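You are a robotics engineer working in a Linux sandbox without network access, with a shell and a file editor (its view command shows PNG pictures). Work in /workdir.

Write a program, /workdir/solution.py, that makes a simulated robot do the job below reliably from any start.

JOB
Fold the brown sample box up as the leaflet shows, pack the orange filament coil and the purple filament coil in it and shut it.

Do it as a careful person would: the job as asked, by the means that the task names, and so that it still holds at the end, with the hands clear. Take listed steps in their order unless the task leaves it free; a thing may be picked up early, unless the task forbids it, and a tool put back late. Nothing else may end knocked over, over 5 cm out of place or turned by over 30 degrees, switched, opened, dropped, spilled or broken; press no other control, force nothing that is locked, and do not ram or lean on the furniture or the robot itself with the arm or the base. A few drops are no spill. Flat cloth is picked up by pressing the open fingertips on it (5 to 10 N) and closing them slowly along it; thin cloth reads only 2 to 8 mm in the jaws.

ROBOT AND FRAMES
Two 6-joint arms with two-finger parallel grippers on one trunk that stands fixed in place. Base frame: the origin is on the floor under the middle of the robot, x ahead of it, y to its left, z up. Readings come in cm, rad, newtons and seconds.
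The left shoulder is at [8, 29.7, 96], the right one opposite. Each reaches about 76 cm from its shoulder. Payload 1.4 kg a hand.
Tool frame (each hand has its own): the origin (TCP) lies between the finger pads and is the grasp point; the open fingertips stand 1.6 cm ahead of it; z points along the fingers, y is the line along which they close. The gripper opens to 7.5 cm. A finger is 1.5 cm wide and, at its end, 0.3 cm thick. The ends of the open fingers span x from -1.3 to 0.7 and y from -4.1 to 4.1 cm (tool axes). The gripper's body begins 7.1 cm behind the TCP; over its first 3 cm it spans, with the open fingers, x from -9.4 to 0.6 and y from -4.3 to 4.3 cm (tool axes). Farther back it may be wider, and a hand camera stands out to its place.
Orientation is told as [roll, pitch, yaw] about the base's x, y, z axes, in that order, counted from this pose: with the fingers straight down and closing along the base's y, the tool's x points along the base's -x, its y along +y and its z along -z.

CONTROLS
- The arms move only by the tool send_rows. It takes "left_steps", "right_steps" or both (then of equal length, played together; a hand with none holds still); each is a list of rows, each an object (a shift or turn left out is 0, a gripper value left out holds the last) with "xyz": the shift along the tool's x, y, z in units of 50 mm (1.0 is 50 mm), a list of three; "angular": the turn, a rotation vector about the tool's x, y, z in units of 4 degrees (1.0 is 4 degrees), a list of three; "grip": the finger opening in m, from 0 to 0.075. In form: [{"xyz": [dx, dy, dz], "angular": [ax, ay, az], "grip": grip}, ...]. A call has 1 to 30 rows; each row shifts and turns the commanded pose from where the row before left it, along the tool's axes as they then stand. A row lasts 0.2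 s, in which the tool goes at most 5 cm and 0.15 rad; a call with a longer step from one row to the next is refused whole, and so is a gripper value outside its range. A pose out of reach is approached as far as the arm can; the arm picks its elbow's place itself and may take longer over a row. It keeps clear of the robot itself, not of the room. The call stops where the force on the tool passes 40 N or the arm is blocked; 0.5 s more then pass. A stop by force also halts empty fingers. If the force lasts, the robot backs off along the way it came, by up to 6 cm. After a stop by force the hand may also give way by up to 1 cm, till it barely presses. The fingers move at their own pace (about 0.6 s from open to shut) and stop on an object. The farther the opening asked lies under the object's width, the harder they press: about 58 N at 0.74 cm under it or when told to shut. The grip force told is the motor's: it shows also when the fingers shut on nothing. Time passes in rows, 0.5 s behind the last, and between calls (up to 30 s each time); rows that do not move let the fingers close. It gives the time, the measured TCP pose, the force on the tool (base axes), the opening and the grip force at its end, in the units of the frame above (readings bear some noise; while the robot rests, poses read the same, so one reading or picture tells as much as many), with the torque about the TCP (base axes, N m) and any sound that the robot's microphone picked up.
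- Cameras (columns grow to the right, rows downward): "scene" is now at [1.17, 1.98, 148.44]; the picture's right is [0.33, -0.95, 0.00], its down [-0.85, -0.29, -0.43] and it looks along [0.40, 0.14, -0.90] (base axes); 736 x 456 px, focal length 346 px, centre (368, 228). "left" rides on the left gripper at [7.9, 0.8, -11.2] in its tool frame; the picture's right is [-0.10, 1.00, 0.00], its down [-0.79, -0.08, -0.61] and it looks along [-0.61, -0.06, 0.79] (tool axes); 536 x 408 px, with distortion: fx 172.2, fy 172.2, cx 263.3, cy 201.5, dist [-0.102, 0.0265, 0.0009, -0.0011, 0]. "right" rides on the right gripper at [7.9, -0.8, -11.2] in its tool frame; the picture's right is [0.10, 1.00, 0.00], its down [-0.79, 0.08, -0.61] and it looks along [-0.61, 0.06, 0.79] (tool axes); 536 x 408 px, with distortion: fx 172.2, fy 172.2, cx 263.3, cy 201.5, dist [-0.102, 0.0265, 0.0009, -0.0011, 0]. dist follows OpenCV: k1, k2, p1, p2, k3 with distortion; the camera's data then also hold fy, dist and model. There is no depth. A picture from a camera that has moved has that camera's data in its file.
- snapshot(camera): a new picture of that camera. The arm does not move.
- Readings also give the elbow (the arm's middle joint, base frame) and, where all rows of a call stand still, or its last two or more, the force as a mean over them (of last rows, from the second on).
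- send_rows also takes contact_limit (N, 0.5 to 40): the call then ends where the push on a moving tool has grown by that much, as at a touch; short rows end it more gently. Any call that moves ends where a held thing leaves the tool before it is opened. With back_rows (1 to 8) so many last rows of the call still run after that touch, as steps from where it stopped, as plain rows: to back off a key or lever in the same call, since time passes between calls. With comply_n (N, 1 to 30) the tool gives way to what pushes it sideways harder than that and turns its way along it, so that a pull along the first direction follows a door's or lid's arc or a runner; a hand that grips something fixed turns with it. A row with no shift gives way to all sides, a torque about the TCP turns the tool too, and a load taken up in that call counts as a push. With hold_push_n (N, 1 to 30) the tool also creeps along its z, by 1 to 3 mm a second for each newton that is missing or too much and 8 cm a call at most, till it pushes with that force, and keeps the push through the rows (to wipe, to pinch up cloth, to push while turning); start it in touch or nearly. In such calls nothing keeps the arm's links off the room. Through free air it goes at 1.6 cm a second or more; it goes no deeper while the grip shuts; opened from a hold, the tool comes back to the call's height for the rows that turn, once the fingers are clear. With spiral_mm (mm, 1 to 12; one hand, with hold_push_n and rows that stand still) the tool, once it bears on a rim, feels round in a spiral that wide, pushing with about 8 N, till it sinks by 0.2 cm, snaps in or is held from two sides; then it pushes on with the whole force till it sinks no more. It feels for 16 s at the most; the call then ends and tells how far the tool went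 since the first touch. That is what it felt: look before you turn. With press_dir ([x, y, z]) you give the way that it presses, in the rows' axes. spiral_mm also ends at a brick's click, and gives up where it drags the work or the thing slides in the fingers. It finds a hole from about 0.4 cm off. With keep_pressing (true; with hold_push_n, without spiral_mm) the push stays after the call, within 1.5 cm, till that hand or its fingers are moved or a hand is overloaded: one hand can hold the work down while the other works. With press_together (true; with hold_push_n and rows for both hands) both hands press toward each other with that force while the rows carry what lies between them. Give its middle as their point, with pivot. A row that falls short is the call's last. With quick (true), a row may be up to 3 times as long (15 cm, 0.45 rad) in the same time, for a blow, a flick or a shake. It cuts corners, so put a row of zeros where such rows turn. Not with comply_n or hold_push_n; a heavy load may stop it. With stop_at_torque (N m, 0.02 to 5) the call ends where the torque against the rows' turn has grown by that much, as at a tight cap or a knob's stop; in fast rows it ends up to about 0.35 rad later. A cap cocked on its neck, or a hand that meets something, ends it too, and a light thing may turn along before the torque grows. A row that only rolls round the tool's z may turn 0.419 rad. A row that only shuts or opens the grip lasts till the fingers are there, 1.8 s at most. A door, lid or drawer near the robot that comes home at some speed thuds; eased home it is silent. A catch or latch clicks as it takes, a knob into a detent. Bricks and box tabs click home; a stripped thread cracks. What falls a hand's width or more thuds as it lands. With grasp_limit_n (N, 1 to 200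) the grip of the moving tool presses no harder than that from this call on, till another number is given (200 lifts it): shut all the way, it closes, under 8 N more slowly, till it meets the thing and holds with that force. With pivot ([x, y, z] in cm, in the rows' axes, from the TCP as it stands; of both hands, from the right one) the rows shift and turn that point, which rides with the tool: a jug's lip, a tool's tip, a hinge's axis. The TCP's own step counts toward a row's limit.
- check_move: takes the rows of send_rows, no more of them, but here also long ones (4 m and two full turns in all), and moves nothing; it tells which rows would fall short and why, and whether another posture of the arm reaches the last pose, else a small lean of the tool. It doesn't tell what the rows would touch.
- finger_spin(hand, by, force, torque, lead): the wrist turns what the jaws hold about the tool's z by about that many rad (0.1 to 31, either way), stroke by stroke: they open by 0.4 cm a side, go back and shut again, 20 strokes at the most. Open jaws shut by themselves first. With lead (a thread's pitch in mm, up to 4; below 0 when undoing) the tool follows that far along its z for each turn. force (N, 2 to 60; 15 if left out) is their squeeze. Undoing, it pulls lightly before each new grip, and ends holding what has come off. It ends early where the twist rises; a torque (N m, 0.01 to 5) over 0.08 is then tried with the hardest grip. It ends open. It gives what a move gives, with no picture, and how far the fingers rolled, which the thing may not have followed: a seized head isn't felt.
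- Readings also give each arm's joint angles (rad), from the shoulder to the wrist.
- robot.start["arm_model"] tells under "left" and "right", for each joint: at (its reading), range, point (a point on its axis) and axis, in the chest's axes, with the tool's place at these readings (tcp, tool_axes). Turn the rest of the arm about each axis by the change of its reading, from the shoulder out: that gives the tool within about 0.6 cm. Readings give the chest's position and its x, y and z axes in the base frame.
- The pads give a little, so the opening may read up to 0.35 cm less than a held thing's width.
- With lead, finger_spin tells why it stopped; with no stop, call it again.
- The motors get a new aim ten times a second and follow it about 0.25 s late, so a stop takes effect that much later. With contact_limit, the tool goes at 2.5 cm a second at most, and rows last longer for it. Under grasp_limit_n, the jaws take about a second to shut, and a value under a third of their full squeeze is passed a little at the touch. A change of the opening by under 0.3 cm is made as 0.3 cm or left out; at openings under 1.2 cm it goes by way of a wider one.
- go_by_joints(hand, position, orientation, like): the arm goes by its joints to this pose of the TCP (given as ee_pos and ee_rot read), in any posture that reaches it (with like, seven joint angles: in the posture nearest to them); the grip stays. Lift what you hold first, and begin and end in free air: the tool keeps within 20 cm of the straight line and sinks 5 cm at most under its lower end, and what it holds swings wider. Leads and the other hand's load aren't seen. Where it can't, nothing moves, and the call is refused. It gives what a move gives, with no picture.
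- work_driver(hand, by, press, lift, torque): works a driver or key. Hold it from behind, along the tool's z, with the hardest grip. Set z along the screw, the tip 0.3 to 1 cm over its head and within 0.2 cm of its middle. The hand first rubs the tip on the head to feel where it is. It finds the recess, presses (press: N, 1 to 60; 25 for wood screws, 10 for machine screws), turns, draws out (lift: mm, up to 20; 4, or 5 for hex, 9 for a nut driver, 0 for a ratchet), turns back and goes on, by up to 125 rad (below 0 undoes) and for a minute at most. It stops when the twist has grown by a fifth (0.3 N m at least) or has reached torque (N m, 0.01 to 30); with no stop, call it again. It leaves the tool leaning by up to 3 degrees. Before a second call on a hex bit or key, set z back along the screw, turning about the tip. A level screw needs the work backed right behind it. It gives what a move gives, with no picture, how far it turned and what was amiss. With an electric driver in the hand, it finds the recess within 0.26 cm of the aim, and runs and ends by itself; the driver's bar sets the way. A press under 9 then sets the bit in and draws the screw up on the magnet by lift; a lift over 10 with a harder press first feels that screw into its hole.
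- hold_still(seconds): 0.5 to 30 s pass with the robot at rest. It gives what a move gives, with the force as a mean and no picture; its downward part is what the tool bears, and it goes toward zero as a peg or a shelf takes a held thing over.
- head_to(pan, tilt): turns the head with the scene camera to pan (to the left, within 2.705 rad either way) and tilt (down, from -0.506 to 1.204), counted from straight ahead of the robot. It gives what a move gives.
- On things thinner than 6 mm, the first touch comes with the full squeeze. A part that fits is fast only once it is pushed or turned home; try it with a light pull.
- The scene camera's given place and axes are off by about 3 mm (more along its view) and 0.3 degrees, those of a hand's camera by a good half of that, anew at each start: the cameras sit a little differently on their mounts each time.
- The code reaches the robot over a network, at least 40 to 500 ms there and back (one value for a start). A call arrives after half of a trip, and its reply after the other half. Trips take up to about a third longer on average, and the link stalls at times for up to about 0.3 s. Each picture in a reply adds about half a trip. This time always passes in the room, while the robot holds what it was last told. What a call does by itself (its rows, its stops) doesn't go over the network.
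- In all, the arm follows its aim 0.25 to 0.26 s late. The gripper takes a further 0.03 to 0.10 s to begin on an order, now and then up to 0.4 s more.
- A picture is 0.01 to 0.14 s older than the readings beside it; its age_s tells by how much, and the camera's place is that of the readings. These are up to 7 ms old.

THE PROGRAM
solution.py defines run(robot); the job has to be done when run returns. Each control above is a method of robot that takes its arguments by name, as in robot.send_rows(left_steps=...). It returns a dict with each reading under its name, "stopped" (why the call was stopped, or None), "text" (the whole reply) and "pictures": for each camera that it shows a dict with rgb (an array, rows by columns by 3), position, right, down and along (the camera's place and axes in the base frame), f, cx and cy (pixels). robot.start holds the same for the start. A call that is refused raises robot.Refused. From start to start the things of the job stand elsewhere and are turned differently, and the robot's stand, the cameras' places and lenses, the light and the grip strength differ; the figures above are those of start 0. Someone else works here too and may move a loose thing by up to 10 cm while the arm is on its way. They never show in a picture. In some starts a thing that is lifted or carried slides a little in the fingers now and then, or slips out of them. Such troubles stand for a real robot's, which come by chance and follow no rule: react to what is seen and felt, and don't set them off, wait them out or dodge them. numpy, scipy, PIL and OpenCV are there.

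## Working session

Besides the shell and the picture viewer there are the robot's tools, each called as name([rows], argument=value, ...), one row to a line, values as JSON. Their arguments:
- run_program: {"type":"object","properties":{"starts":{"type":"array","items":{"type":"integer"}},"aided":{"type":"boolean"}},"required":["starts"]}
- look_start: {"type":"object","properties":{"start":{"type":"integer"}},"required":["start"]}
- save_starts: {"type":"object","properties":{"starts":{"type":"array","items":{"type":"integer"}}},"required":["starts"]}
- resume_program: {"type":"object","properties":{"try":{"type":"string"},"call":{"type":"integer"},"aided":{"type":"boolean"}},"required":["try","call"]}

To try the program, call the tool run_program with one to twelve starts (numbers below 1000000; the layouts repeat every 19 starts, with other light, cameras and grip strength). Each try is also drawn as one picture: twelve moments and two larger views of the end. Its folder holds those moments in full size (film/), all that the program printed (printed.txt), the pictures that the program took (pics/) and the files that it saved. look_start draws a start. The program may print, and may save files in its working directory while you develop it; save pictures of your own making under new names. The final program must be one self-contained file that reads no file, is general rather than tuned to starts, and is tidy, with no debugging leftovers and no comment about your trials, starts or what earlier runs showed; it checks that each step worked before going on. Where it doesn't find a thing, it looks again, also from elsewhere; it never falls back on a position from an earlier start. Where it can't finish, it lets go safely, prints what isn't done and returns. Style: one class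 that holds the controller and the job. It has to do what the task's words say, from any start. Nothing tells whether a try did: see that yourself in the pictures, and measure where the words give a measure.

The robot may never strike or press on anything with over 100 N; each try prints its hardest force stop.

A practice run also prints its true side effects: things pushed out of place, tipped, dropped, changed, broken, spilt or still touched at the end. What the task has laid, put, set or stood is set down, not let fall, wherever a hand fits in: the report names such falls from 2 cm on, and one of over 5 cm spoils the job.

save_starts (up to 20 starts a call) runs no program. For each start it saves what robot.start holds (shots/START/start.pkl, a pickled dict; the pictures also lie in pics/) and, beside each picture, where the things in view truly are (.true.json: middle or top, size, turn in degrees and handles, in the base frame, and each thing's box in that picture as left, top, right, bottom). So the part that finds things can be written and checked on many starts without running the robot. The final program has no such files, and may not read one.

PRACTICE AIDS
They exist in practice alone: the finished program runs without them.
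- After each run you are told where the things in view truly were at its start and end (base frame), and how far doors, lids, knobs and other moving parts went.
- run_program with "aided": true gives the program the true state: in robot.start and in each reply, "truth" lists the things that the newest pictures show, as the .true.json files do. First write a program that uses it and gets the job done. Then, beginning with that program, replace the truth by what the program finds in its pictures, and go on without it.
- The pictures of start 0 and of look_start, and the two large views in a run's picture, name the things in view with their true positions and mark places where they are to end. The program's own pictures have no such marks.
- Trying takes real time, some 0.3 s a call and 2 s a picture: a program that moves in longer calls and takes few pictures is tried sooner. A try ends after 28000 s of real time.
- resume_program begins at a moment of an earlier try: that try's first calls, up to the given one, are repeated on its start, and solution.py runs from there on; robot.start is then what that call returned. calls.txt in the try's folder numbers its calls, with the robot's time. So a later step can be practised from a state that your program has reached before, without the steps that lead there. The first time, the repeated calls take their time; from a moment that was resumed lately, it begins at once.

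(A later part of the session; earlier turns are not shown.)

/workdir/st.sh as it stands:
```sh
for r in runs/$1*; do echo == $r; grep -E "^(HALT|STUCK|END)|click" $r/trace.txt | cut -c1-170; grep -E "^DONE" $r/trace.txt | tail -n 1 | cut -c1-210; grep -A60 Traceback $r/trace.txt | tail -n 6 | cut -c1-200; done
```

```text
truly, parts that move: brown sample box back wall turns from 90 (shut) to 0 (open) degrees: -0 at the start, -1.3 to 90.8 on the way, 89.1 at the end; brown sample box left back ear turns from 90 (shut) to 0 (open) degrees: 0 at the start, -17.8 to 172 on the way, 100.4 at the end; brown sample box left side turns from 90 (shut) to 0 (open) degrees: -0 at the start, -0 to 143 on the way, 90 at the end; brown sample box lid turns from 90 (shut) to 0 (open) degrees: 0 at the start, -9.9 to 93.2 on the way, 93.2 at the end; brown sample box left lid wing turns from 90 (shut) to 0 (open) degrees: 0 at the start, 0 to 156.4 on the way, 88.3 at the end; brown sample box right back ear turns from 90 (shut) to 0 (open) degrees: 0 at the start, -13.4 to 172 on the way, 101 at the end; brown sample box right side turns from 90 (shut) to 0 (open) degrees: -0 at the start, -0 to 141.3 on the way, 90.3 at the end; brown sample box front wall turns from 90 (shut) to 0 (open) degrees: -0 at the start, -0.3 to 90.6 on the way, 89.5 at the end

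start 2: the program ran to its end; ended at 901 s after 344 calls; force stops 0; side effects: none; picture: runs/068_start2/film.png
truly, at the start (base frame, cm): brown sample box middle [43.1, 3.7, 74.1], turned -8.0 degrees; orange filament coil middle [42.2, -23.3, 74.8], turned -42.0 degrees; brown sample box inside top [43.1, 3.9, 74.3], turned -8.0 degrees; purple filament coil middle [64.9, -17.3, 74.8], turned 81.0 degrees; brown sample box left back ear middle [34.2, 15.8, 74.1], turned to 0.0 degrees (shut 90.0, open 0.0); brown sample box left side middle [32.7, 5.2, 74.1], turned to -0.0 degrees (shut 90.0, open 0.0); brown sample box back wall middle [44.7, 14.7, 74.1], turned to -0.0 degrees (shut 90.0, open 0.0); brown sample box left lid wing middle [36.8, 26.8, 74.1], turned to 0.0 degrees (shut 90.0, open 0.0); brown sample box left front ear middle [31.2, -5.5, 74.1], turned to -0.0 degrees (shut 90.0, open 0.0); brown sample box inner wall middle [40.7, -13.6, 74.1], turned to -0.0 degrees (shut 90.0, open 0.0); brown sample box lid middle [46.1, 25.1, 74.1], turned to 0.0 degrees (shut 90.0, open 0.0); brown sample box wall top middle [41.1, -10.5, 74.1], turned to -0.0 degrees (shut 90.0, open 0.0); brown sample box front wall middle [41.6, -7.3, 74.1], turned to -0.0 degrees (shut 90.0, open 0.0); brown sample box right back ear middle [55.1, 12.9, 74.1], turned to 0.0 degrees (shut 90.0, open 0.0); brown sample box right side middle [53.6, 2.2, 74.1], turned to -0.0 degrees (shut 90.0, open 0.0); brown sample box right lid wing middle [55.5, 24.2, 74.1], turned to 0.0 degrees (shut 90.0, open 0.0)
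truly, at the end (base frame, cm): brown sample box middle [38.4, 6.3, 74.1], turned 1.0 degrees; orange filament coil middle [37.9, 6.5, 75.1], turned -47.0 degrees; brown sample box inside top [38.4, 6.5, 74.3], turned 1.0 degrees; purple filament coil middle [38.1, 6.7, 76.8], turned 75.0 degrees; third computer middle [26.5, 76.0, 82.6], turned 150.0 degrees; brown sample box left back ear middle [33.5, 13.6, 77.1], turned to 98.9 degrees (shut 90.0, open 0.0); brown sample box back wall middle [38.2, 14.6, 77.1], turned to 88.9 degrees (shut 90.0, open 0.0); brown sample box right back ear middle [43.0, 13.8, 77.0], turned to 99.0 degrees (shut 90.0, open 0.0); brown sample box wall top middle [38.6, -1.5, 80.0], turned to 87.7 degrees (shut 90.0, open 0.0); brown sample box left lid wing middle [31.3, 6.5, 77.4], turned to 91.5 degrees (shut 90.0, open 0.0); brown sample box lid middle [38.4, 6.9, 79.7], turned to 93.1 degrees (shut 90.0, open 0.0); brown sample box front wall middle [38.6, -1.8, 77.1], turned to 89.5 degrees (shut 90.0, open 0.0); brown sample box left side middle [30.8, 6.2, 77.1], turned to 89.9 degrees (shut 90.0, open 0.0); brown sample box inner wall middle [38.6, -1.1, 77.1], turned to 91.6 degrees (shut 90.0, open 0.0); brown sample box lid flap middle [38.6, -0.7, 77.0], turned to 86.9 degrees (shut 90.0, open 0.0)
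truly, parts that move: brown sample box left back ear turns from 90 (shut) to 0 (open) degrees: 0 at the start, -21.3 to 172 on the way, 98.9 at the end; brown sample box left side turns from 90 (shut) to 0 (open) degrees: -0 at the start, -0 to 144.3 on the way, 89.9 at the end; brown sample box back wall turns from 90 (shut) to 0 (open) degrees: -0 at the start, -1.2 to 90.8 on the way, 88.9 at the end; brown sample box left lid wing turns from 90 (shut) to 0 (open) degrees: 0 at the start, 0 to 160.2 on the way, 91.5 at the end; brown sample box left front ear turns from 90 (shut) to 0 (open) degrees: -0 at the start, -21.3 to 150.4 on the way, 89.6 at the end; brown sample box inner wall turns from 90 (shut) to 0 (open) degrees: -0 at the start, -0 to 127.1 on the way, 91.6 at the end; brown sample box lid turns from 90 (shut) to 0 (open) degrees: 0 at the start, -1.3 to 93.1 on the way, 93.1 at the end; brown sample box wall top turns from 90 (shut) to 0 (open) degrees: -0 at the start, -0.6 to 91.5 on the way, 87.7 at the end

start 11: the program ran to its end; ended at 890 s after 364 calls; force stops 1, the hardest at 40 N; side effects: none; picture: runs/068_start11/film.png
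truly, at the start (base frame, cm): brown sample box middle [38.1, 7.4, 74.1], turned 23.0 degrees; orange filament coil middle [26.9, -19.2, 74.8], turned 63.0 degrees; brown sample box inside top [38.0, 7.6, 74.3], turned 23.0 degrees; purple filament coil middle [54.0, -21.3, 74.8], turned -39.0 degrees; brown sample box back wall middle [33.8, 17.6, 74.1], turned to -0.0 degrees (shut 90.0, open 0.0); brown sample box left back ear middle [24.2, 13.3, 74.1], turned to 0.0 degrees (shut 90.0, open 0.0); brown sample box left side middle [28.3, 3.3, 74.1], turned to -0.0 degrees (shut 90.0, open 0.0); brown sample box lid middle [29.8, 27.4, 74.1], turned to 0.0 degrees (shut 90.0, open 0.0); brown sample box right back ear middle [43.7, 21.4, 74.1], turned to 0.0 degrees (shut 90.0, open 0.0); brown sample box left lid wing middle [20.9, 24.0, 74.1], turned to 0.0 degrees (shut 90.0, open 0.0); brown sample box right side middle [47.8, 11.5, 74.1], turned to -0.0 degrees (shut 90.0, open 0.0); brown sample box front wall middle [42.4, -2.8, 74.1], turned to -0.0 degrees (shut 90.0, open 0.0); brown sample box left front ear middle [32.5, -6.6, 74.1], turned to -0.0 degrees (shut 90.0, open 0.0); brown sample box right lid wing middle [38.3, 31.3, 74.1], turned to 0.0 degrees (shut 90.0, open 0.0); brown sample box wall top middle [43.6, -5.8, 74.1], turned to -0.0 degrees (shut 90.0, open 0.0); brown sample box right front ear middle [52.0, 1.5, 74.1], turned to -0.0 degrees (shut 90.0, open 0.0)
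truly, at the end (base frame, cm): brown sample box middle [38.3, 6.7, 74.1], turned 0.0 degrees; orange filament coil middle [38.8, 6.8, 75.1], turned 30.0 degrees; brown sample box inside top [38.3, 6.9, 74.3], turned 0.0 degrees; purple filament coil middle [38.0, 7.3, 76.8], turned -56.0 degrees; brown sample box left back ear middle [33.7, 14.5, 77.1], turned to 91.3 degrees (shut 90.0, open 0.0); brown sample box back wall middle [38.4, 15.0, 77.1], turned to 88.1 degrees (shut 90.0, open 0.0); brown sample box right back ear middle [43.1, 14.4, 77.1], turned to 90.9 degrees (shut 90.0, open 0.0); brown sample box left lid wing middle [31.2, 7.2, 77.4], turned to 91.8 degrees (shut 90.0, open 0.0); brown sample box lid middle [38.3, 7.4, 79.7], turned to 93.9 degrees (shut 90.0, open 0.0); brown sample box left side middle [30.7, 6.8, 77.1], turned to 90.0 degrees (shut 90.0, open 0.0); brown sample box wall top middle [38.3, -1.1, 80.0], turned to 87.3 degrees (shut 90.0, open 0.0); brown sample box front wall middle [38.2, -1.5, 77.1], turned to 89.5 degrees (shut 90.0, open 0.0); brown sample box inner wall middle [38.3, -0.8, 77.1], turned to 92.0 degrees (shut 90.0, open 0.0)
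truly, parts that move: brown sample box back wall turns from 90 (shut) to 0 (open) degrees: -0 at the start, -1.4 to 90.6 on the way, 88.1 at the end; brown sample box left back ear turns from 90 (shut) to 0 (open) degrees: 0 at the start, -18.6 to 172.1 on the way, 91.3 at the end; brown sample box left side turns from 90 (shut) to 0 (open) degrees: -0 at the start, -0 to 143.3 on the way, 90 at the end; brown sample box lid turns from 90 (shut) to 0 (open) degrees: 0 at the start, -3.3 to 93.9 on the way, 93.9 at the end; brown sample box right back ear turns from 90 (shut) to 0 (open) degrees: 0 at the start, -12.8 to 172 on the way, 90.9 at the end; brown sample box left lid wing turns from 90 (shut) to 0 (open) degrees: 0 at the start, 0 to 161.2 on the way, 91.8 at the end; brown sample box right side turns from 90 (shut) to 0 (open) degrees: -0 at the start, -0 to 141 on the way, 89.7 at the end; brown sample box front wall turns from 90 (shut) to 0 (open) degrees: -0 at the start, -0.9 to 91.3 on the way, 89.5 at the end

start 12: the program ran to its end; ended at 781 s after 360 calls; force stops 2, the hardest at 40 N; side effects: none; picture: runs/068_start12/film.png
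truly, at the start (base frame, cm): brown sample box middle [36.4, 14.1, 74.2], turned -5.0 degrees; orange filament coil middle [32.3, -21.4, 74.8], turned 78.0 degrees; brown sample box inside top [36.4, 14.3, 74.3], turned -5.0 degrees; purple filament coil middle [61.8, -16.3, 74.8], turned -154.0 degrees; brown sample box left side middle [25.9, 15.0, 74.2], turned to -0.0 degrees (shut 90.0, open 0.0); brown sample box left front ear middle [25.0, 4.3, 74.2], turned to 0.0 degrees (shut 90.0, open 0.0); brown sample box front wall middle [35.5, 3.1, 74.2], turned to 0.0 degrees (shut 90.0, open 0.0); brown sample box wall top middle [35.2, -0.1, 74.2], turned to -0.0 degrees (shut 90.0, open 0.0); brown sample box inner wall middle [35.0, -3.3, 74.2], turned to -0.0 degrees (shut 90.0, open 0.0); brown sample box left back ear middle [26.8, 25.7, 74.2], turned to -0.0 degrees (shut 90.0, open 0.0); brown sample box back wall middle [37.3, 25.2, 74.2], turned to -0.1 degrees (shut 90.0, open 0.0); brown sample box right side middle [46.9, 13.3, 74.2], turned to -0.0 degrees (shut 90.0, open 0.0); brown sample box right front ear middle [46.0, 2.5, 74.2], turned to 0.0 degrees (shut 90.0, open 0.0); brown sample box right back ear middle [47.8, 24.0, 74.2], turned to -0.0 degrees (shut 90.0, open 0.0); brown sample box lid middle [38.2, 35.7, 74.2], turned to 0.0 degrees (shut 90.0, open 0.0); brown sample box left lid wing middle [28.8, 36.8, 74.2], turned to -0.0 degrees (shut 90.0, open 0.0)
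truly, at the end (base frame, cm): brown sample box middle [38.1, 6.4, 74.1], turned 0.0 degrees; orange filament coil middle [37.9, 6.6, 75.1], turned 58.0 degrees; brown sample box inside top [38.1, 6.5, 74.3], turned 0.0 degrees; purple filament coil middle [38.0, 6.9, 76.8], turned -167.0 degrees; brown sample box left back ear middle [33.3, 13.8, 77.0], turned to 97.9 degrees (shut 90.0, open 0.0); brown sample box back wall middle [38.0, 14.6, 77.1], turned to 88.8 degrees (shut 90.0, open 0.0); third computer middle [16.5, 81.0, 82.6], turned 150.0 degrees; brown sample box right back ear middle [42.8, 13.9, 77.1], turned to 96.0 degrees (shut 90.0, open 0.0); brown sample box wall top middle [38.1, -1.5, 80.0], turned to 88.2 degrees (shut 90.0, open 0.0); brown sample box front wall middle [38.1, -1.8, 77.1], turned to 89.5 degrees (shut 90.0, open 0.0); brown sample box left lid wing middle [30.9, 6.7, 77.4], turned to 90.5 degrees (shut 90.0, open 0.0); brown sample box lid middle [38.1, 7.0, 79.6], turned to 93.6 degrees (shut 90.0, open 0.0); brown sample box left side middle [30.4, 6.3, 77.1], turned to 90.2 degrees (shut 90.0, open 0.0); brown sample box inner wall middle [38.1, -1.1, 77.1], turned to 91.1 degrees (shut 90.0, open 0.0); brown sample box lid flap middle [38.1, -0.7, 76.9], turned to 86.4 degrees (shut 90.0, open 0.0)
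truly, parts that move: brown sample box left side turns from 90 (shut) to 0 (open) degrees: -0 at the start, -0 to 144.5 on the way, 90.2 at the end; brown sample box left front ear turns from 90 (shut) to 0 (open) degrees: 0 at the start, -21.8 to 150.2 on the way, 89.6 at the end; brown sample box front wall turns from 90 (shut) to 0 (open) degrees: 0 at the start, -1.2 to 92.6 on the way, 89.5 at the end; brown sample box wall top turns from 90 (shut) to 0 (open) degrees: -0 at the start, -0.7 to 91 on the way, 88.2 at the end; brown sample box inner wall turns from 90 (shut) to 0 (open) degrees: -0 at the start, -0 to 123.6 on the way, 91.1 at the end; brown sample box left back ear turns from 90 (shut) to 0 (open) degrees: -0 at the start, -21.8 to 172 on the way, 97.9 at the end; brown sample box back wall turns from 90 (shut) to 0 (open) degrees: -0.1 at the start, -1.1 to 90.7 on the way, 88.8 at the end; brown sample box right side turns from 90 (shut) to 0 (open) degrees: -0 at the start, -0 to 139.5 on the way, 89.9 at the end

start 14: the program ran to its end; ended at 281 s after 129 calls; force stops 2, the hardest at 40 N; side effects: sample box on the floor; picture: runs/068_start14/film.png
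truly, at the start (base frame, cm): brown sample box middle [48.1, 17.4, 74.2], turned 25.0 degrees; orange filament coil middle [48.1, -13.4, 74.8], turned -54.0 degrees; brown sample box inside top [48.0, 17.6, 74.3], turned 25.0 degrees; purple filament coil middle [65.2, -22.1, 74.8], turned 128.0 degrees; brown sample box left side middle [38.5, 13.0, 74.2], turned to -0.0 degrees (shut 90.0, open 0.0); brown sample box left back ear middle [34.0, 22.8, 74.2], turned to -0.0 degrees (shut 90.0, open 0.0); brown sample box left front ear middle [43.0, 3.2, 74.2], turned to 0.0 degrees (shut 90.0, open 0.0); brown sample box back wall middle [43.5, 27.5, 74.2], turned to -0.1 degrees (shut 90.0, open 0.0); brown sample box left lid wing middle [30.4, 33.5, 74.2], turned to -0.0 degrees (shut 90.0, open 0.0); brown sample box front wall middle [52.7, 7.4, 74.2], turned to 0.0 degrees (shut 90.0, open 0.0); brown sample box lid middle [39.1, 37.1, 74.2], turned to 0.0 degrees (shut 90.0, open 0.0); brown sample box wall top middle [54.1, 4.4, 74.2], turned to -0.0 degrees (shut 90.0, open 0.0); brown sample box inner wall middle [55.4, 1.5, 74.2], turned to -0.0 degrees (shut 90.0, open 0.0); brown sample box right side middle [57.7, 21.8, 74.2], turned to -0.0 degrees (shut 90.0, open 0.0); brown sample box right back ear middle [53.2, 31.6, 74.2], turned to -0.0 degrees (shut 90.0, open 0.0); brown sample box right front ear middle [62.2, 12.0, 74.2], turned to 0.0 degrees (shut 90.0, open 0.0)
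truly, at the end (base frame, cm): brown sample box middle [29.6, -20.2, 2.3], turned -10.0 degrees; orange filament coil middle [50.3, -19.6, 74.8], turned -52.0 degrees; brown sample box inside top [29.6, -20.1, 2.5], turned -10.0 degrees; purple filament coil middle [65.2, -22.1, 74.8], turned 128.0 degrees; third computer middle [31.5, 76.0, 82.6], turned 150.0 degrees
truly, parts that move: brown sample box left side turns from 90 (shut) to 0 (open) degrees: -0 at the start, -0 to 0.2 on the way, -0 at the end; brown sample box left back ear turns from 90 (shut) to 0 (open) degrees: -0 at the start, -0 to 0.2 on the way, 0 at the end; brown sample box left front ear turns from 90 (shut) to 0 (open) degrees: 0 at the start, -0.1 to 0 on the way, -0.1 at the end; brown sample box back wall turns from 90 (shut) to 0 (open) degrees: -0.1 at the start, -1.8 to 0.2 on the way, -1.8 at the end; brown sample box left lid wing turns from 90 (shut) to 0 (open) degrees: -0 at the start, -0 to -0 on the way, -0 at the end; brown sample box front wall turns from 90 (shut) to 0 (open) degrees: 0 at the start, -0.3 to 0.9 on the way, 0.1 at the end; brown sample box lid turns from 90 (shut) to 0 (open) degrees: 0 at the start, -1.4 to 0 on the way, -1.4 at the end; brown sample box wall top turns from 90 (shut) to 0 (open) degrees: -0 at the start, -0.6 to 8.8 on the way, 0.3 at the end
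Not done: folding the box, packing the coils, shutting the box (the box cannot be found).

start 16: the program ran to its end; ended at 838 s after 388 calls; force stops 2, the hardest at 40 N; side effects: none; picture: runs/068_start16/film.png
truly, at the start (base frame, cm): brown sample box middle [38.9, 18.0, 74.1], turned 15.0 degrees; orange filament coil middle [33.9, -20.4, 74.8], turned -92.0 degrees; brown sample box inside top [38.9, 18.2, 74.3], turned 15.0 degrees; purple filament coil middle [50.0, -16.6, 74.8], turned 62.0 degrees; brown sample box left side middle [28.7, 15.3, 74.1], turned to -0.0 degrees (shut 90.0, open 0.0); brown sample box left front ear middle [31.5, 4.9, 74.1], turned to -0.0 degrees (shut 90.0, open 0.0); brown sample box left back ear middle [26.0, 25.7, 74.1], turned to 0.0 degrees (shut 90.0, open 0.0); brown sample box front wall middle [41.7, 7.3, 74.1], turned to -0.0 degrees (shut 90.0, open 0.0); brown sample box back wall middle [36.1, 28.7, 74.1], turned to -0.0 degrees (shut 90.0, open 0.0); brown sample box wall top middle [42.6, 4.2, 74.1], turned to -0.0 degrees (shut 90.0, open 0.0); brown sample box inner wall middle [43.4, 1.1, 74.1], turned to -0.0 degrees (shut 90.0, open 0.0); brown sample box right side middle [49.1, 20.7, 74.1], turned to -0.0 degrees (shut 90.0, open 0.0); brown sample box right front ear middle [51.9, 10.3, 74.1], turned to -0.0 degrees (shut 90.0, open 0.0); brown sample box right back ear middle [46.4, 31.1, 74.1], turned to 0.0 degrees (shut 90.0, open 0.0); brown sample box left lid wing middle [24.2, 36.9, 74.1], turned to 0.0 degrees (shut 90.0, open 0.0); brown sample box lid middle [33.4, 38.9, 74.1], turned to -0.0 degrees (shut 90.0, open 0.0)
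truly, at the end (base frame, cm): brown sample box middle [38.1, 6.3, 74.1], turned 2.0 degrees; orange filament coil middle [38.0, 6.5, 75.1], turned -110.0 degrees; brown sample box inside top [38.1, 6.4, 74.3], turned 2.0 degrees; brown sample box left back ear middle [33.2, 13.7, 77.1], turned to 94.1 degrees (shut 90.0, open 0.0); third computer middle [21.5, 81.0, 82.6], turned 150.0 degrees; brown sample box back wall middle [37.9, 14.5, 77.1], turned to 88.4 degrees (shut 90.0, open 0.0); brown sample box right back ear middle [42.6, 14.0, 77.1], turned to 94.0 degrees (shut 90.0, open 0.0); brown sample box wall top middle [38.4, -1.6, 80.0], turned to 88.1 degrees (shut 90.0, open 0.0); brown sample box front wall middle [38.4, -1.9, 77.1], turned to 89.5 degrees (shut 90.0, open 0.0); brown sample box left lid wing middle [30.9, 6.4, 77.4], turned to 90.1 degrees (shut 90.0, open 0.0); brown sample box lid middle [38.1, 6.9, 79.7], turned to 93.5 degrees (shut 90.0, open 0.0); brown sample box inner wall middle [38.4, -1.2, 77.1], turned to 91.1 degrees (shut 90.0, open 0.0); brown sample box left side middle [30.5, 6.0, 77.1], turned to 90.0 degrees (shut 90.0, open 0.0); brown sample box lid flap middle [38.3, -0.8, 77.0], turned to 86.4 degrees (shut 90.0, open 0.0)
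truly, parts that move: brown sample box left side turns from 90 (shut) to 0 (open) degrees: -0 at the start, -0 to 144.6 on the way, 90 at the end; brown sample box left front ear turns from 90 (shut) to 0 (open) degrees: -0 at the start, -22.1 to 150.4 on the way, 89.6 at the end; brown sample box left back ear turns from 90 (shut) to 0 (open) degrees: 0 at the start, -22.1 to 172.1 on the way, 94.1 at the end; brown sample box front wall turns from 90 (shut) to 0 (open) degrees: -0 at the start, -2.1 to 90.6 on the way, 89.5 at the end; brown sample box back wall turns from 90 (shut) to 0 (open) degrees: -0 at the start, -1.6 to 90.6 on the way, 88.4 at the end; brown sample box wall top turns from 90 (shut) to 0 (open) degrees: -0 at the start, -0.5 to 92.1 on the way, 88.1 at the end; brown sample box inner wall turns from 90 (shut) to 0 (open) degrees: -0 at the start, -0 to 128.6 on the way, 91.1 at the end; brown sample box right side turns from 90 (shut) to 0 (open) degrees: -0 at the start, -0 to 141.5 on the way, 89.8 at the end

start 6: the program ran to its end; ended at 831 s after 404 calls; force stops 3, the hardest at 42 N; side effects: none; picture: runs/068_start6/film.png
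truly, at the start (base frame, cm): brown sample box middle [25.8, 12.2, 74.2], turned -11.0 degrees; orange filament coil middle [27.4, -16.3, 74.8], turned 105.0 degrees; brown sample box inside top [25.8, 12.4, 74.3], turned -11.0 degrees; purple filament coil middle [48.5, -13.2, 74.8], turned -168.0 degrees; brown sample box back wall middle [27.9, 23.1, 74.2], turned to -0.1 degrees (shut 90.0, open 0.0); brown sample box right back ear middle [38.2, 20.7, 74.2], turned to -0.0 degrees (shut 90.0, open 0.0); brown sample box right side middle [36.2, 10.2, 74.2], turned to -0.0 degrees (shut 90.0, open 0.0); brown sample box left back ear middle [17.5, 24.8, 74.2], turned to -0.0 degrees (shut 90.0, open 0.0); brown sample box left side middle [15.4, 14.3, 74.2], turned to -0.0 degrees (shut 90.0, open 0.0); brown sample box lid middle [30.0, 33.4, 74.2], turned to 0.0 degrees (shut 90.0, open 0.0); brown sample box front wall middle [23.7, 1.3, 74.2], turned to 0.0 degrees (shut 90.0, open 0.0); brown sample box right lid wing middle [39.3, 31.9, 74.2], turned to -0.0 degrees (shut 90.0, open 0.0); brown sample box right front ear middle [34.1, -0.4, 74.2], turned to 0.0 degrees (shut 90.0, open 0.0); brown sample box wall top middle [23.0, -1.8, 74.2], turned to -0.0 degrees (shut 90.0, open 0.0); brown sample box left lid wing middle [20.8, 35.6, 74.2], turned to -0.0 degrees (shut 90.0, open 0.0); brown sample box left front ear middle [13.4, 3.7, 74.1], turned to 0.0 degrees (shut 90.0, open 0.0)
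truly, at the end (base frame, cm): brown sample box middle [38.3, 5.2, 74.1], turned 0.0 degrees; orange filament coil middle [38.9, 5.1, 75.1], turned 66.0 degrees; brown sample box inside top [38.3, 5.3, 74.3], turned 0.0 degrees; purple filament coil middle [38.2, 5.7, 76.8], turned 161.0 degrees; brown sample box left back ear middle [33.5, 12.8, 77.1], turned to 93.8 degrees (shut 90.0, open 0.0); brown sample box back wall middle [38.2, 13.4, 77.1], turned to 88.4 degrees (shut 90.0, open 0.0); third computer middle [11.5, 81.0, 82.6], turned 150.0 degrees; brown sample box right back ear middle [42.9, 12.8, 77.0], turned to 94.0 degrees (shut 90.0, open 0.0); leaflet middle [61.8, 27.0, 87.3], turned -81.0 degrees; brown sample box wall top middle [38.3, -2.7, 80.0], turned to 88.2 degrees (shut 90.0, open 0.0); brown sample box front wall middle [38.3, -3.0, 77.1], turned to 89.5 degrees (shut 90.0, open 0.0); brown sample box inner wall middle [38.3, -2.3, 77.1], turned to 91.1 degrees (shut 90.0, open 0.0); brown sample box lid flap middle [38.3, -1.9, 76.9], turned to 86.2 degrees (shut 90.0, open 0.0); brown sample box left lid wing middle [31.0, 5.5, 77.4], turned to 89.8 degrees (shut 90.0, open 0.0); brown sample box lid middle [38.2, 5.8, 79.7], turned to 93.7 degrees (shut 90.0, open 0.0); brown sample box left side middle [30.6, 5.1, 77.1], turned to 89.8 degrees (shut 90.0, open 0.0)
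truly, parts that move: brown sample box back wall turns from 90 (shut) to 0 (open) degrees: -0.1 at the start, -1.4 to 90.6 on the way, 88.4 at the end; brown sample box right back ear turns from 90 (shut) to 0 (open) degrees: -0 at the start, -14.1 to 172 on the way, 94 at the end; brown sample box right side turns from 90 (shut) to 0 (open) degrees: -0 at the start, -0 to 141.6 on the way, 90 at the end; brown sample box left back ear turns from 90 (shut) to 0 (open) degrees: -0 at the start, -16.2 to 172 on the way, 93.8 at the end; brown sample box left side turns from 90 (shut) to 0 (open) degrees: -0 at the start, -0 to 142.3 on the way, 89.8 at the end; brown sample box lid turns from 90 (shut) to 0 (open) degrees: 0 at the start, -9.2 to 93.7 on the way, 93.7 at the end; brown sample box front wall turns from 90 (shut) to 0 (open) degrees: 0 at the start, -1.4 to 91.3 on the way, 89.5 at the end; brown sample box right lid wing turns from 90 (shut) to 0 (open) degrees: -0 at the start, -0 to 165 on the way, 92.2 at the end

start 3: the program ran to its end; ended at 892 s after 382 calls; force stops 3, the hardest at 40 N; side effects: sample box lid is still touched; sample box does not stay where it was left; picture: runs/068_start3/film.png
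truly, at the start (base frame, cm): brown sample box middle [31.2, 1.0, 74.1], turned 3.0 degrees; orange filament coil middle [29.8, -21.8, 75.0], turned -67.0 degrees; brown sample box inside top [31.2, 1.2, 74.3], turned 3.0 degrees; purple filament coil middle [60.8, -15.3, 74.8], turned 58.0 degrees; brown sample box left side middle [20.6, 0.4, 74.1], turned to -0.0 degrees (shut 90.0, open 0.0); brown sample box inner wall middle [32.2, -16.5, 74.1], turned to 0.0 degrees (shut 90.0, open 0.0); brown sample box back wall middle [30.5, 12.1, 74.1], turned to 0.0 degrees (shut 90.0, open 0.0); brown sample box left back ear middle [20.0, 11.1, 74.1], turned to 0.0 degrees (shut 90.0, open 0.0); brown sample box wall top middle [32.0, -13.3, 74.1], turned to -0.0 degrees (shut 90.0, open 0.0); brown sample box front wall middle [31.8, -10.0, 74.1], turned to -0.0 degrees (shut 90.0, open 0.0); brown sample box right side middle [41.7, 1.7, 74.1], turned to -0.0 degrees (shut 90.0, open 0.0); brown sample box left front ear middle [21.3, -10.3, 74.1], turned to -0.0 degrees (shut 90.0, open 0.0); brown sample box right back ear middle [41.1, 12.4, 74.1], turned to 0.0 degrees (shut 90.0, open 0.0); brown sample box right front ear middle [42.3, -9.1, 74.2], turned to -0.0 degrees (shut 90.0, open 0.0); brown sample box lid middle [29.9, 22.6, 74.1], turned to 0.0 degrees (shut 90.0, open 0.0); brown sample box left lid wing middle [20.4, 22.4, 74.1], turned to 0.0 degrees (shut 90.0, open 0.0)
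truly, at the end (base frame, cm): brown sample box middle [27.2, 38.7, 77.7], turned -15.0 degrees; orange filament coil middle [27.5, 38.2, 78.6], turned -109.0 degrees; brown sample box inside top [27.2, 38.8, 77.9], turned -15.0 degrees; purple filament coil middle [26.6, 35.8, 79.4], turned 27.0 degrees; brown sample box lid middle [29.8, 44.1, 93.4], turned to 37.1 degrees (shut 90.0, open 0.0); brown sample box left lid wing middle [20.8, 45.1, 93.8], turned to 37.7 degrees (shut 90.0, open 0.0); brown sample box lid flap middle [28.9, 38.8, 99.7], turned to 83.6 degrees (shut 90.0, open 0.0); brown sample box right lid wing middle [36.0, 40.2, 92.3], turned to 93.2 degrees (shut 90.0, open 0.0); brown sample box left back ear middle [24.4, 45.3, 83.5], turned to 101.9 degrees (shut 90.0, open 0.0); brown sample box back wall middle [29.8, 46.6, 83.6], turned to 54.4 degrees (shut 90.0, open 0.0); brown sample box right back ear middle [33.6, 42.8, 82.7], turned to 101.9 degrees (shut 90.0, open 0.0); brown sample box left side middle [19.7, 39.6, 81.0], turned to 88.7 degrees (shut 90.0, open 0.0); brown sample box right side middle [34.5, 35.7, 79.9], turned to 90.7 degrees (shut 90.0, open 0.0); brown sample box wall top middle [24.9, 29.5, 80.2], turned to 79.6 degrees (shut 90.0, open 0.0); brown sample box inner wall middle [25.1, 30.9, 77.8], turned to 99.6 degrees (shut 90.0, open 0.0); brown sample box front wall middle [24.9, 30.4, 77.4], turned to 89.6 degrees (shut 90.0, open 0.0)
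truly, parts that move: brown sample box left side turns from 90 (shut) to 0 (open) degrees: -0 at the start, -0 to 144.5 on the way, 88.7 at the end; brown sample box inner wall turns from 90 (shut) to 0 (open) degrees: 0 at the start, -0.1 to 128.4 on the way, 99.6 at the end; brown sample box back wall turns from 90 (shut) to 0 (open) degrees: 0 at the start, -1.5 to 91.3 on the way, 54.4 at the end; brown sample box left back ear turns from 90 (shut) to 0 (open) degrees: 0 at the start, -21.6 to 172 on the way, 101.9 at the end; brown sample box wall top turns from 90 (shut) to 0 (open) degrees: -0 at the start, -0.6 to 92.1 on the way, 79.6 at the end; brown sample box front wall turns from 90 (shut) to 0 (open) degrees: -0 at the start, -2.7 to 90.5 on the way, 89.6 at the end; brown sample box right side turns from 90 (shut) to 0 (open) degrees: -0 at the start, -0 to 141.5 on the way, 90.7 at the end; brown sample box left front ear turns from 90 (shut) to 0 (open) degrees: -0 at the start, -21.7 to 150.3 on the way, 89.6 at the end
```

```bash
cd /workdir && sh st.sh 068; grep -c leant runs/068*/trace.txt; cat runs/068*/printed.txt
```

```text
== runs/068_start1
   TEXT heard: click, click
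END 370 799.6
DONE 367 t=792 the lid does not stay shut | front=90 top=87 inner=92 back=89 lid=93 flap=87 Sn=90 Wn=90 EnF=90? EnB=98 Sf=90 Wf=90 EfF=90? EfB=98 | box(38.0,5.7,-0.9)
== runs/068_start11
   TEXT heard: click, click
END 364 890.2
DONE 361 t=882 the lid does not stay shut | front=90 top=87 inner=92 back=88 lid=94 flap=86 Sn=90 Wn=92 EnF=90? EnB=91 Sf=90 Wf=91 EfF=90? EfB=91 | box(38.3,6.7,-0.5)
== runs/068_start12
   TEXT heard: click, click
END 360 780.5
DONE 357 t=773 the lid does not stay shut | front=90 top=88 inner=91 back=89 lid=94 flap=86 Sn=90 Wn=90 EnF=90? EnB=98 Sf=90 Wf=92 EfF=90? EfB=96 | box(38.1,6.4,0.4)
== runs/068_start14
HALT 112 crease review look : the box is not where it was
HALT 120 fold_three_ears bring_box drag_box look : the box is not where it was
STUCK 128 the box cannot be found
END 129 281.2
DONE 118 t=253  | inner=40? Sf=39? EfF=-3? | box(29.5,-20.2,-10.0) tilt13
== runs/068_start16
   TEXT heard: click, click
END 388 838.3
DONE 385 t=831 the lid does not stay shut | front=90 top=88 inner=91 back=88 lid=94 flap=86 Sn=90 Wn=90 EnF=90? EnB=94 Sf=90 Wf=91 EfF=90? EfB=94 | box(38.1,6.3,1.8)
== runs/068_start18
   TEXT heard: click, click
END 368 799.4
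DONE 365 t=792 the lid does not stay shut | front=90 top=87 inner=92 back=89 lid=93 flap=87 Sn=90 Wn=88 EnF=90? EnB=100 Sf=90 Wf=93 EfF=90? EfB=101 | box(38.0,6.2,-1.8)
== runs/068_start2
   TEXT heard: click, click
END 344 900.5
DONE 341 t=892 the lid does not stay shut | front=90 top=88 inner=92 back=89 lid=93 flap=87 Sn=90 Wn=92 EnF=90? EnB=99 Sf=90 Wf=93 EfF=90? EfB=99 | box(38.4,6.3,1.3)
== runs/068_start3
   TEXT heard: click, click
HALT 297 raise_back bring_box shift_box check_grasp : the jaws do not hold what they should
END 382 891.5
DONE 379 t=884 the lid does not stay shut | front=90 top=80 inner=100 back=63 lid=41 flap=84 Sn=89 Wn=38 EnF=90? EnB=102 Sf=91 Wf=93 EfF=90? EfB=102 | box(39.5,1.8,-4.5)
== runs/068_start6
   TEXT heard: click, click
END 404 830.5
DONE 401 t=824 the lid does not stay shut | front=90 top=88 inner=91 back=88 lid=94 flap=86 Sn=90 Wn=90 EnF=90? EnB=94 Sf=90 Wf=92 EfF=90? EfB=94 | box(38.3,5.2,0.4)
== runs/068_start7
   TEXT heard: click, click
END 370 843.7
DONE 367 t=836 the lid does not stay shut | front=90 top=87 inner=92 back=88 lid=94 flap=86 Sn=90 Wn=90 EnF=90? EnB=94 Sf=90 Wf=91 EfF=90? EfB=94 | box(38.0,6.8,-1.1)
runs/068_start1/trace.txt:0
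runs/068_start11/trace.txt:0
runs/068_start12/trace.txt:0
runs/068_start14/trace.txt:0
runs/068_start16/trace.txt:0
runs/068_start18/trace.txt:0
runs/068_start2/trace.txt:0
runs/068_start3/trace.txt:0
runs/068_start6/trace.txt:0
runs/068_start7/trace.txt:0
Not done: folding the box, packing the coils, shutting the box (the box cannot be found).
```

```bash
cd /workdir && python3 tr.py 068_start14 1 129 ts | cut -c1-230
```

```text
#3 L(-13.2,35.9,20.0) d(0.2,0.2,0.1) F(4,3,2) g7.5 R(-13.2,-49.9,20.0) d(0.4,-0.2,0.1) F(2,-3,3) g7.5  box(48.1,17.4,24.7)
#6 L(-0.7,13.5,10.0) d(0.1,0,-0.2) F(-6,2,0) g0.0 R(-14.9,-17.5,13.9) d(-0.1,0.1,-0.2) F(-8,0,-1) g0.0
#9 L(0.7,16.2,5.9) d(-0.2,0.1,-0.3) F(5,-2,-3) g0.0 R(-15.8,-20.3,11.0) d(0.1,0.3,0) F(5,1,-1) g0.0
#12 L(0.6,16.0,10.7) d(-0.1,0,0) F(-1,-2,-3) g0.0
#13 R(-15.8,-20.4,15.8) d(-0.1,0.1,-0.1) F(-1,1,-2) g0.0
#14 R(-42.5,-43.7,20.0) d(-0.1,0.2,0.2) F(2,-2,2) g0.0
#15 coil orange (47.4,-13.3) true ([48.1, -13.4, 74.8], 0)
#15 coil purple (64.5,-22.0) true ([65.2, -22.1, 74.8], 0)
#16 R(-42.7,-43.6,20.0) d(-0.2,0.3,0.1) F(4,-2,2) g0.0
#17 coil orange (47.4,-13.3) true ([48.1, -13.4, 74.8], 0)
#17 coil purple (64.5,-22.0) true ([65.2, -22.1, 74.8], 0)
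#18 R(-13.3,-32.3,9.0) d(-0.1,0.1,-0.2) F(-7,1,-0) g5.5
#20 R(-14.6,-33.4,0.3) d(0.2,-0.1,0) F(0,0,1) g5.5
#21 R(-14.6,-33.4,0.3) d(0.4,-0.1,-0.2) F(-2,1,3) g1.8
#22 R(-14.6,-33.4,2.5) d(-0.9,0,-0.8) F(-1,0,-3) g1.8
#22 coil orange (46.8,-14.8) true ([46.2, -14.6, 76.3], 3)
#23 R(-14.2,-39.0,3.0) d(-0.6,-0.1,-0.1) F(-7,1,1) g1.8
#24 R(-14.2,-39.0,0.3) d(-0.3,-0.2,-0.2) F(1,1,5) g1.8
#25 R(-14.2,-39.0,10.0) d(-0.4,-0.3,-0.5) F(0,1,-2) g2.7
#26 R(-14.2,-39.0,15.5) d(-0.3,-0.3,-0.5) F(-1,1,-2) g7.5
#27 R(-42.8,-43.6,20.0) d(-0.3,0.4,0.2) F(3,-1,1) g7.5
#28 coil orange (49.8,-19.6) true ([50.3, -19.6, 74.8], 0)
#28 coil purple (64.5,-22.0) true ([65.2, -22.1, 74.8], 0)
DONE 28  |
DONE 28  |
#29 L(-3.2,11.0,9.0) d(0.3,-0.2,0) F(-4,2,1) g0.0 R(-5.1,-11.1,9.0) d(0.1,0.3,0.1) F(-11,-2,-1) g0.0
#32 L(-3.3,11.0,0.3) d(-0.4,0.3,-0.1) F(1,1,12) g0.0 R(-5.0,-11.0,0.3) d(0.2,-0.2,0.1) F(-4,1,9) g0.0
#33 L(-3.2,11.0,0.3) d(-0.5,0.9,-0.1) F(0,-3,13) g0.0 R(-5.0,-11.0,0.3) d(0.2,-0.7,0.2) F(7,-2,9) g0.0  box(41.3,18.9,5.0)
#34 L(-3.3,11.0,9.0) d(0,-0.1,0) F(-1,1,-2) g0.0 R(-5.0,-11.0,9.0) d(0.6,-0.6,-0.2) F(0,0,-2) g0.0
#36 R(-12.8,-43.1,13.9) d(-0.2,0,0) F(5,1,1) g0.0
DONE 36 the blank cannot be brought with |
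#37 L(-2.0,-17.5,8.9) d(-0.6,-0.1,0.2) F(-7,7,-1) g7.5
#38 L(-2.0,-13.6,4.0) d(-0.3,-0.3,0) F(1,-1,1) g7.5
#40 L(-2.0,-13.3,0.3) d(0.2,-0.4,0.5) F(0,0,5) g7.4
#41 L(-2.0,-14.2,0.3) d(0.2,0.3,-0.2) F(1,-5,17) g5.2 top=4 inner=42
#42 L(-2.0,-13.6,5.5) d(-0.4,0,0.2) F(-7,7,0) g7.5 top=0 inner=17
#44 L(-2.0,-13.2,0.3) d(0.2,-0.4,0.5) F(1,0,5) g7.5
TEXT stopped in row 9 (left hand): the force on the tool passed its limit at 40 N (the readings are from after the stop); CMD=MEAS
#45 L(-1.7,-14.7,0.8) d(0,0,0) F(0,0,4) g5.2
#46 L(-1.6,-17.5,7.4) d(-0.4,0.3,-0.8) F(-1,0,-2) g7.5
#49 L(-2.0,-13.2,0.3) d(0.3,-0.3,0.3) F(0,0,3) g7.5
#50 L(-2.0,-14.2,0.3) d(0.2,0.5,-0.3) F(1,-4,17) g4.8 inner=64
#51 L(-2.0,-13.6,5.5) d(-0.2,-0.3,0) F(-5,6,0) g7.5 inner=29
TEXT stopped in row 10 (left hand): the force on the tool passed its limit at 40 N (the readings are from after the stop); CMD=MEAS
#53 L(-2.1,-17.3,3.2) d(0,0,0) F(4,-4,5) g1.8 inner=49
#54 L(-2.1,-17.4,7.4) d(-0.3,0.2,-1.5) F(0,0,-2) g7.5 inner=29
#57 L(-2.0,-14.4,3.5) d(0.2,-0.1,0.2) F(4,-6,4) g0.3 top=9 inner=80
#58 L(-2.0,-14.5,3.5) d(0.8,-0.3,0.2) F(6,-4,1) g0.3  box(41.0,19.2,1.3)
#59 L(-2.0,-14.8,3.4) d(0.4,0,0.1) F(-5,4,3) g0.3 inner=75
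#61 L(-2.0,-13.6,5.5) d(-0.4,0.1,-0.3) F(0,1,-1) g7.5 top=0 inner=42 box(40.8,21.0,-0.2)
#63 L(-2.0,-11.5,9.0) d(-0.4,0.2,-0.3) F(6,-5,-0) g7.5
DONE 63 a panel does not stay up: inner |
#65 L(-0.6,11.1,8.9) d(0.1,0.3,-0.4) F(6,2,-1) g0.0 R(-0.7,-11.3,8.8) d(-0.1,0.1,0) F(-6,-4,0) g0.0
#68 L(-0.4,11.0,0.3) d(0,0.4,0.2) F(0,-1,14) g0.0 R(-0.4,-11.0,0.3) d(-0.2,0.1,0.1) F(-3,-3,11) g0.0
#69 L(-0.5,11.0,0.3) d(-0.3,0.1,0.3) F(2,7,9) g0.0 R(-0.4,-11.0,0.3) d(0.4,-0.3,0) F(3,7,7) g0.0  box(40.7,17.3,1.0)
#70 L(-0.4,11.0,9.0) d(0,0.1,0) F(0,0,-3) g0.0 R(-0.4,-11.0,9.0) d(-0.2,0.1,-0.2) F(-1,-1,-2) g0.0
#71 see l 0.70 err(-0.1,0.1,0.1) inner:45/40
#72 R(-9.0,-42.1,13.9) d(-0.3,0,-0.1) F(4,2,1) g0.0
#73 L(10.5,2.8,8.8) d(-0.5,0,0.3) F(-9,3,-0) g7.5
#74 L(6.7,3.0,4.0) d(-0.3,0.1,-0.2) F(0,0,1) g7.5
#75 see l 0.63 err(0.0,0.1,0.4) inner:45/40
#76 L(6.5,3.0,0.3) d(0.1,-0.1,0.3) F(-3,1,4) g7.5
#77 L(7.3,3.0,0.3) d(-1.2,-0.3,-0.7) F(1,-1,20) g5.3 Sf=47
#78 L(6.7,3.0,5.5) d(0.7,-0.1,0.1) F(-7,2,0) g7.5 Sf=18
#79 see l 0.61 err(0.0,0.4,0.6) inner:45/40
#80 L(6.3,3.0,0.3) d(0.4,-0.2,0.3) F(0,-2,4) g7.5
#81 L(7.3,3.0,0.3) d(-1.2,-0.5,-0.8) F(0,0,21) g5.0 Sf=68 box(40.3,17.2,0.4)
#82 L(6.7,3.0,5.5) d(0.6,-0.1,0) F(-6,2,0) g7.5 Sf=32
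#83 see l 0.59 err(-0.1,0.4,0.8) inner:45/40
#84 L(7.5,3.0,3.5) d(0.6,-0.2,0) F(7,-1,3) g0.3 Sf=88 box(40.7,17.3,0.4)
#85 L(7.6,3.0,3.5) d(-0.1,0.1,0.5) F(-5,2,2) g0.3  box(40.4,16.8,-0.7) tilt2
#86 L(5.5,3.0,2.8) d(-0.6,0.3,-0.2) F(3,0,2) g0.3 Sf=123
#88 L(4.6,3.0,7.0) d(-0.4,0.2,-0.4) F(-1,1,-3) g7.5 Sf=69 box(41.0,16.3,-0.4)
#89 see l 0.60 err(-0.1,0.3,0.6) inner:45/40
#90 L(4.6,3.0,9.0) d(-0.2,0.2,-0.4) F(1,0,-3) g7.5
DONE 90 a panel does not stay up: ('side |
#91 L(11.8,4.1,10.0) d(-0.4,0.5,0.2) F(-8,1,-1) g0.0
#92 R(-2.7,-5.8,9.8) d(-0.3,0,-0.1) F(-7,-6,0) g0.0
#93 see r 0.79 err(-0.2,0.2,0.4) inner:45/40
#94 R(-2.5,-4.0,0.3) d(0.2,-0.1,0.3) F(-2,-1,6) g0.0
#95 R(-2.5,-4.0,0.3) d(0.2,-0.3,0.2) F(0,0,11) g0.0
#96 L(3.9,4.0,3.1) d(0.7,-0.2,0.5) F(8,2,2) g0.0 Sf=135
#97 L(3.9,4.0,3.1) d(0.4,-0.1,0.4) F(7,1,1) g0.0 EfF=-3 EfB=-3 box(40.8,16.4,1.1)
#98 L(3.9,4.0,3.1) d(0.2,-0.1,0.4) F(9,1,2) g0.0 Sf=138 EfF=-6 EfB=-6
#99 L(3.9,4.0,2.9) d(0,0,0.3) F(6,1,6) g0.0
#101 L(9.1,4.0,10.0) d(-0.2,0.1,-0.4) F(0,0,-2) g0.0 Sf=81 EfF=0 EfB=0
#102 R(-2.5,-31.0,13.9) d(-0.3,-0.1,-0.2) F(4,2,-1) g0.0
#103 see l 0.57 err(0.1,0.2,0.1) inner:45/40 EfF:-5/0
DONE 103  |
DONE 103 a side wall does not stay up |
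#104 L(-10.4,2.9,8.8) d(0,-0.2,-0.1) F(4,-2,0) g7.5
#105 L(-6.7,3.0,4.0) d(-0.7,0.3,-0.4) F(0,0,2) g7.5
#106 see l 0.57 err(0.0,0.2,0.2) inner:45/40 EfF:-5/0
#107 L(-6.5,3.0,0.3) d(0,-0.1,0.2) F(-2,1,8) g7.5
#108 L(-7.3,3.0,0.3) d(-0.8,-0.7,-2.0) F(-12,3,14) g4.9 Sf=39 EfF=-3 box(25.5,8.3,53.2) tilt34
TEXT heard: thud, thud
#109 L(-6.7,3.0,5.5) d(-0.3,-0.1,-0.1) F(3,-2,-2) g7.5  box(29.5,-20.2,-10.0) tilt13
#110 see l 0.32 err(11.1,36.9,12.4) inner:45/40 Sn:10/0 Sf:81/39  box(29.5,-20.2,-10.0) tilt13
#110 see l 0.31 err(11.1,36.9,12.4) inner:45/40 Sn:10/0 Sf:81/39  box(29.5,-20.2,-10.0) tilt13
#111 L(-10.5,3.0,7.4) d(0,0,0) F(1,1,-2) g7.5  box(29.5,-20.2,-10.0) tilt13
#112 see l 0.36 err(11.1,36.9,12.4) inner:45/40 Sn:20/0 Sf:81/39  box(29.5,-20.2,-10.0) tilt13
#112 see l 0.36 err(11.1,36.9,12.4) inner:45/40 Sn:20/0 Sf:81/39  box(29.5,-20.2,-10.0) tilt13
HALT 112 crease review look : the box is not where it was
#113 L(-10.5,3.0,15.4) d(0,0,0.1) F(1,1,-2) g7.5  box(29.5,-20.2,-10.0) tilt13
#114 R(-3.5,-31.0,15.6) d(-0.3,-0.1,-0.2) F(-1,1,-3) g0.0  box(29.5,-20.2,-10.0) tilt13
#115 L(-12.5,29.8,20.0) d(-0.5,-0.3,0.1) F(1,0,-3) g7.5 R(-15.8,-56.0,20.0) d(-0.4,0.2,0) F(3,-1,2) g0.0  box(29.5,-20.2,-10.0) tilt13
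#116 see s 0.31 err(-3.1,31.5,9.4) inner:45/40 Sn:42/0 Sf:81/39  box(29.5,-20.2,-10.0) tilt13
#116 see s 0.39 err(50.3,32.4,12.4) inner:45/40 Sn:42/0 Sf:81/39  box(29.5,-20.2,-10.0) tilt13
#116 see s 0.44 err(-2.9,55.3,10.0) Sn:78/0 Sf:81/39  box(29.5,-20.2,-10.0) tilt13
#116 see s 0.32 err(-1.3,78.0,0.4) inner:45/40 Sn:42/0 Sf:81/39  box(29.5,-20.2,-10.0) tilt13
DONE 116 a panel does not stay up: ('side |  box(29.5,-20.2,-10.0) tilt13
DONE 116  |  box(29.5,-20.2,-10.0) tilt13
DONE 116 a side wall does not stay up |  box(29.5,-20.2,-10.0) tilt13
#117 R(0.3,-75.1,20.0) d(-0.5,0,0) F(5,0,1) g0.0  box(29.5,-20.2,-10.0) tilt13
#118 coil orange (50.4,-19.3) true ([50.3, -19.6, 74.8], 0)
#118 coil purple (65.1,-21.7) true ([65.2, -22.1, 74.8], 0)
DONE 118  |  box(29.5,-20.2,-10.0) tilt13
DONE 118  |  box(29.5,-20.2,-10.0) tilt13
#119 L(2.3,11.3,8.8) d(-0.4,-0.3,0.2) F(-4,-6,1) g0.0 R(2.0,-11.1,8.9) d(-0.7,-0.1,0.5) F(1,2,2) g0.0  box(29.6,-20.2,-10.0) tilt13
#120 see l 0.27 err(-3.0,55.3,10.0) Sn:78/0 Sf:81/39  box(29.6,-20.2,-10.0) tilt13
#120 see l 0.35 err(-3.0,55.3,10.0) Sn:78/0 Sf:81/39  box(29.6,-20.2,-10.0) tilt13
HALT 120 fold_three_ears bring_box drag_box look : the box is not where it was
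#121 L(2.3,11.3,15.6) d(-0.1,-0.2,0.1) F(0,-1,-2) g0.0  box(29.6,-20.2,-10.0) tilt13
#122 R(1.9,-11.3,15.5) d(-0.6,0.1,-0.9) F(0,0,-2) g0.0 MISS 0.7  box(29.6,-20.2,-10.0) tilt13
#123 L(0,10.6,20.0) d(0.1,0.2,0.2) F(2,4,2) g0.0 R(0.5,-75.1,20.0) d(0.8,-0.4,0.3) F(3,0,2) g0.0  box(29.6,-20.2,-10.0) tilt13
#124 see s 0.30 err(50.2,32.4,10.0) Sn:78/0 EnF:50/0 EnB:50/0 Sf:81/39 EfB:50/0  box(29.6,-20.2,-10.0) tilt13
#124 see s 0.34 err(-4.7,75.6,-2.0) Sn:78/0 EnF:50/0 EnB:50/0 Sf:81/39 EfB:50/0  box(29.6,-20.2,-10.0) tilt13
#124 see s 0.30 err(49.0,32.4,-5.0) Sn:78/0 EnF:50/0 EnB:50/0 Sf:81/39 EfB:50/0  box(29.6,-20.2,-10.0) tilt13
#124 see s 0.27 err(4.9,18.0,-20.0) Sn:78/0 EnF:50/0 EnB:50/0 Sf:81/39 EfB:50/0  box(29.6,-20.2,-10.0) tilt13
#126 see s 0.29 err(49.9,32.4,10.0) Sn:78/0 EnF:50/0 EnB:50/0 Sf:81/39 EfB:50/0  box(29.6,-20.2,-10.0) tilt13
#126 see s 0.29 err(-0.8,78.3,-5.0) Sn:78/0 EnF:50/0 EnB:50/0 Sf:81/39 EfB:50/0  box(29.6,-20.2,-10.0) tilt13
#126 see s 0.31 err(50.2,32.4,-2.0) Sn:78/0 EnF:50/0 EnB:50/0 Sf:81/39 EfB:50/0  box(29.6,-20.2,-10.0) tilt13
#126 see s 0.27 err(-2.9,75.6,-17.0) Sn:78/0 EnF:50/0 EnB:50/0 Sf:81/39 EfB:50/0  box(29.6,-20.2,-10.0) tilt13
#128 see s 0.33 err(49.9,32.4,10.0) Sn:78/0 EnF:50/0 EnB:50/0 Sf:81/39 EfB:50/0  box(29.6,-20.2,-10.0) tilt13
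#128 see s 0.36 err(-5.3,77.1,4.0) Sn:78/0 EnF:50/0 EnB:50/0 Sf:81/39 EfB:50/0  box(29.6,-20.2,-10.0) tilt13
#128 see s 0.36 err(51.7,33.0,22.0) Sn:78/0 EnF:50/0 EnB:50/0 Sf:81/39 EfB:50/0  box(29.6,-20.2,-10.0) tilt13
#128 see s 0.30 err(48.7,32.7,-5.0) Sn:78/0 EnF:50/0 EnB:50/0 Sf:81/39 EfB:50/0  box(29.6,-20.2,-10.0) tilt13
STUCK 128 the box cannot be found
#129 L(0.4,10.9,20.0) d(0.1,0.1,0.1) F(2,4,2) g0.0 R(0.3,-75.1,20.0) d(0.4,-0.3,0.2) F(3,-1,2) g0.0  box(29.6,-20.2,-10.0) tilt13
END 129 281.2
```

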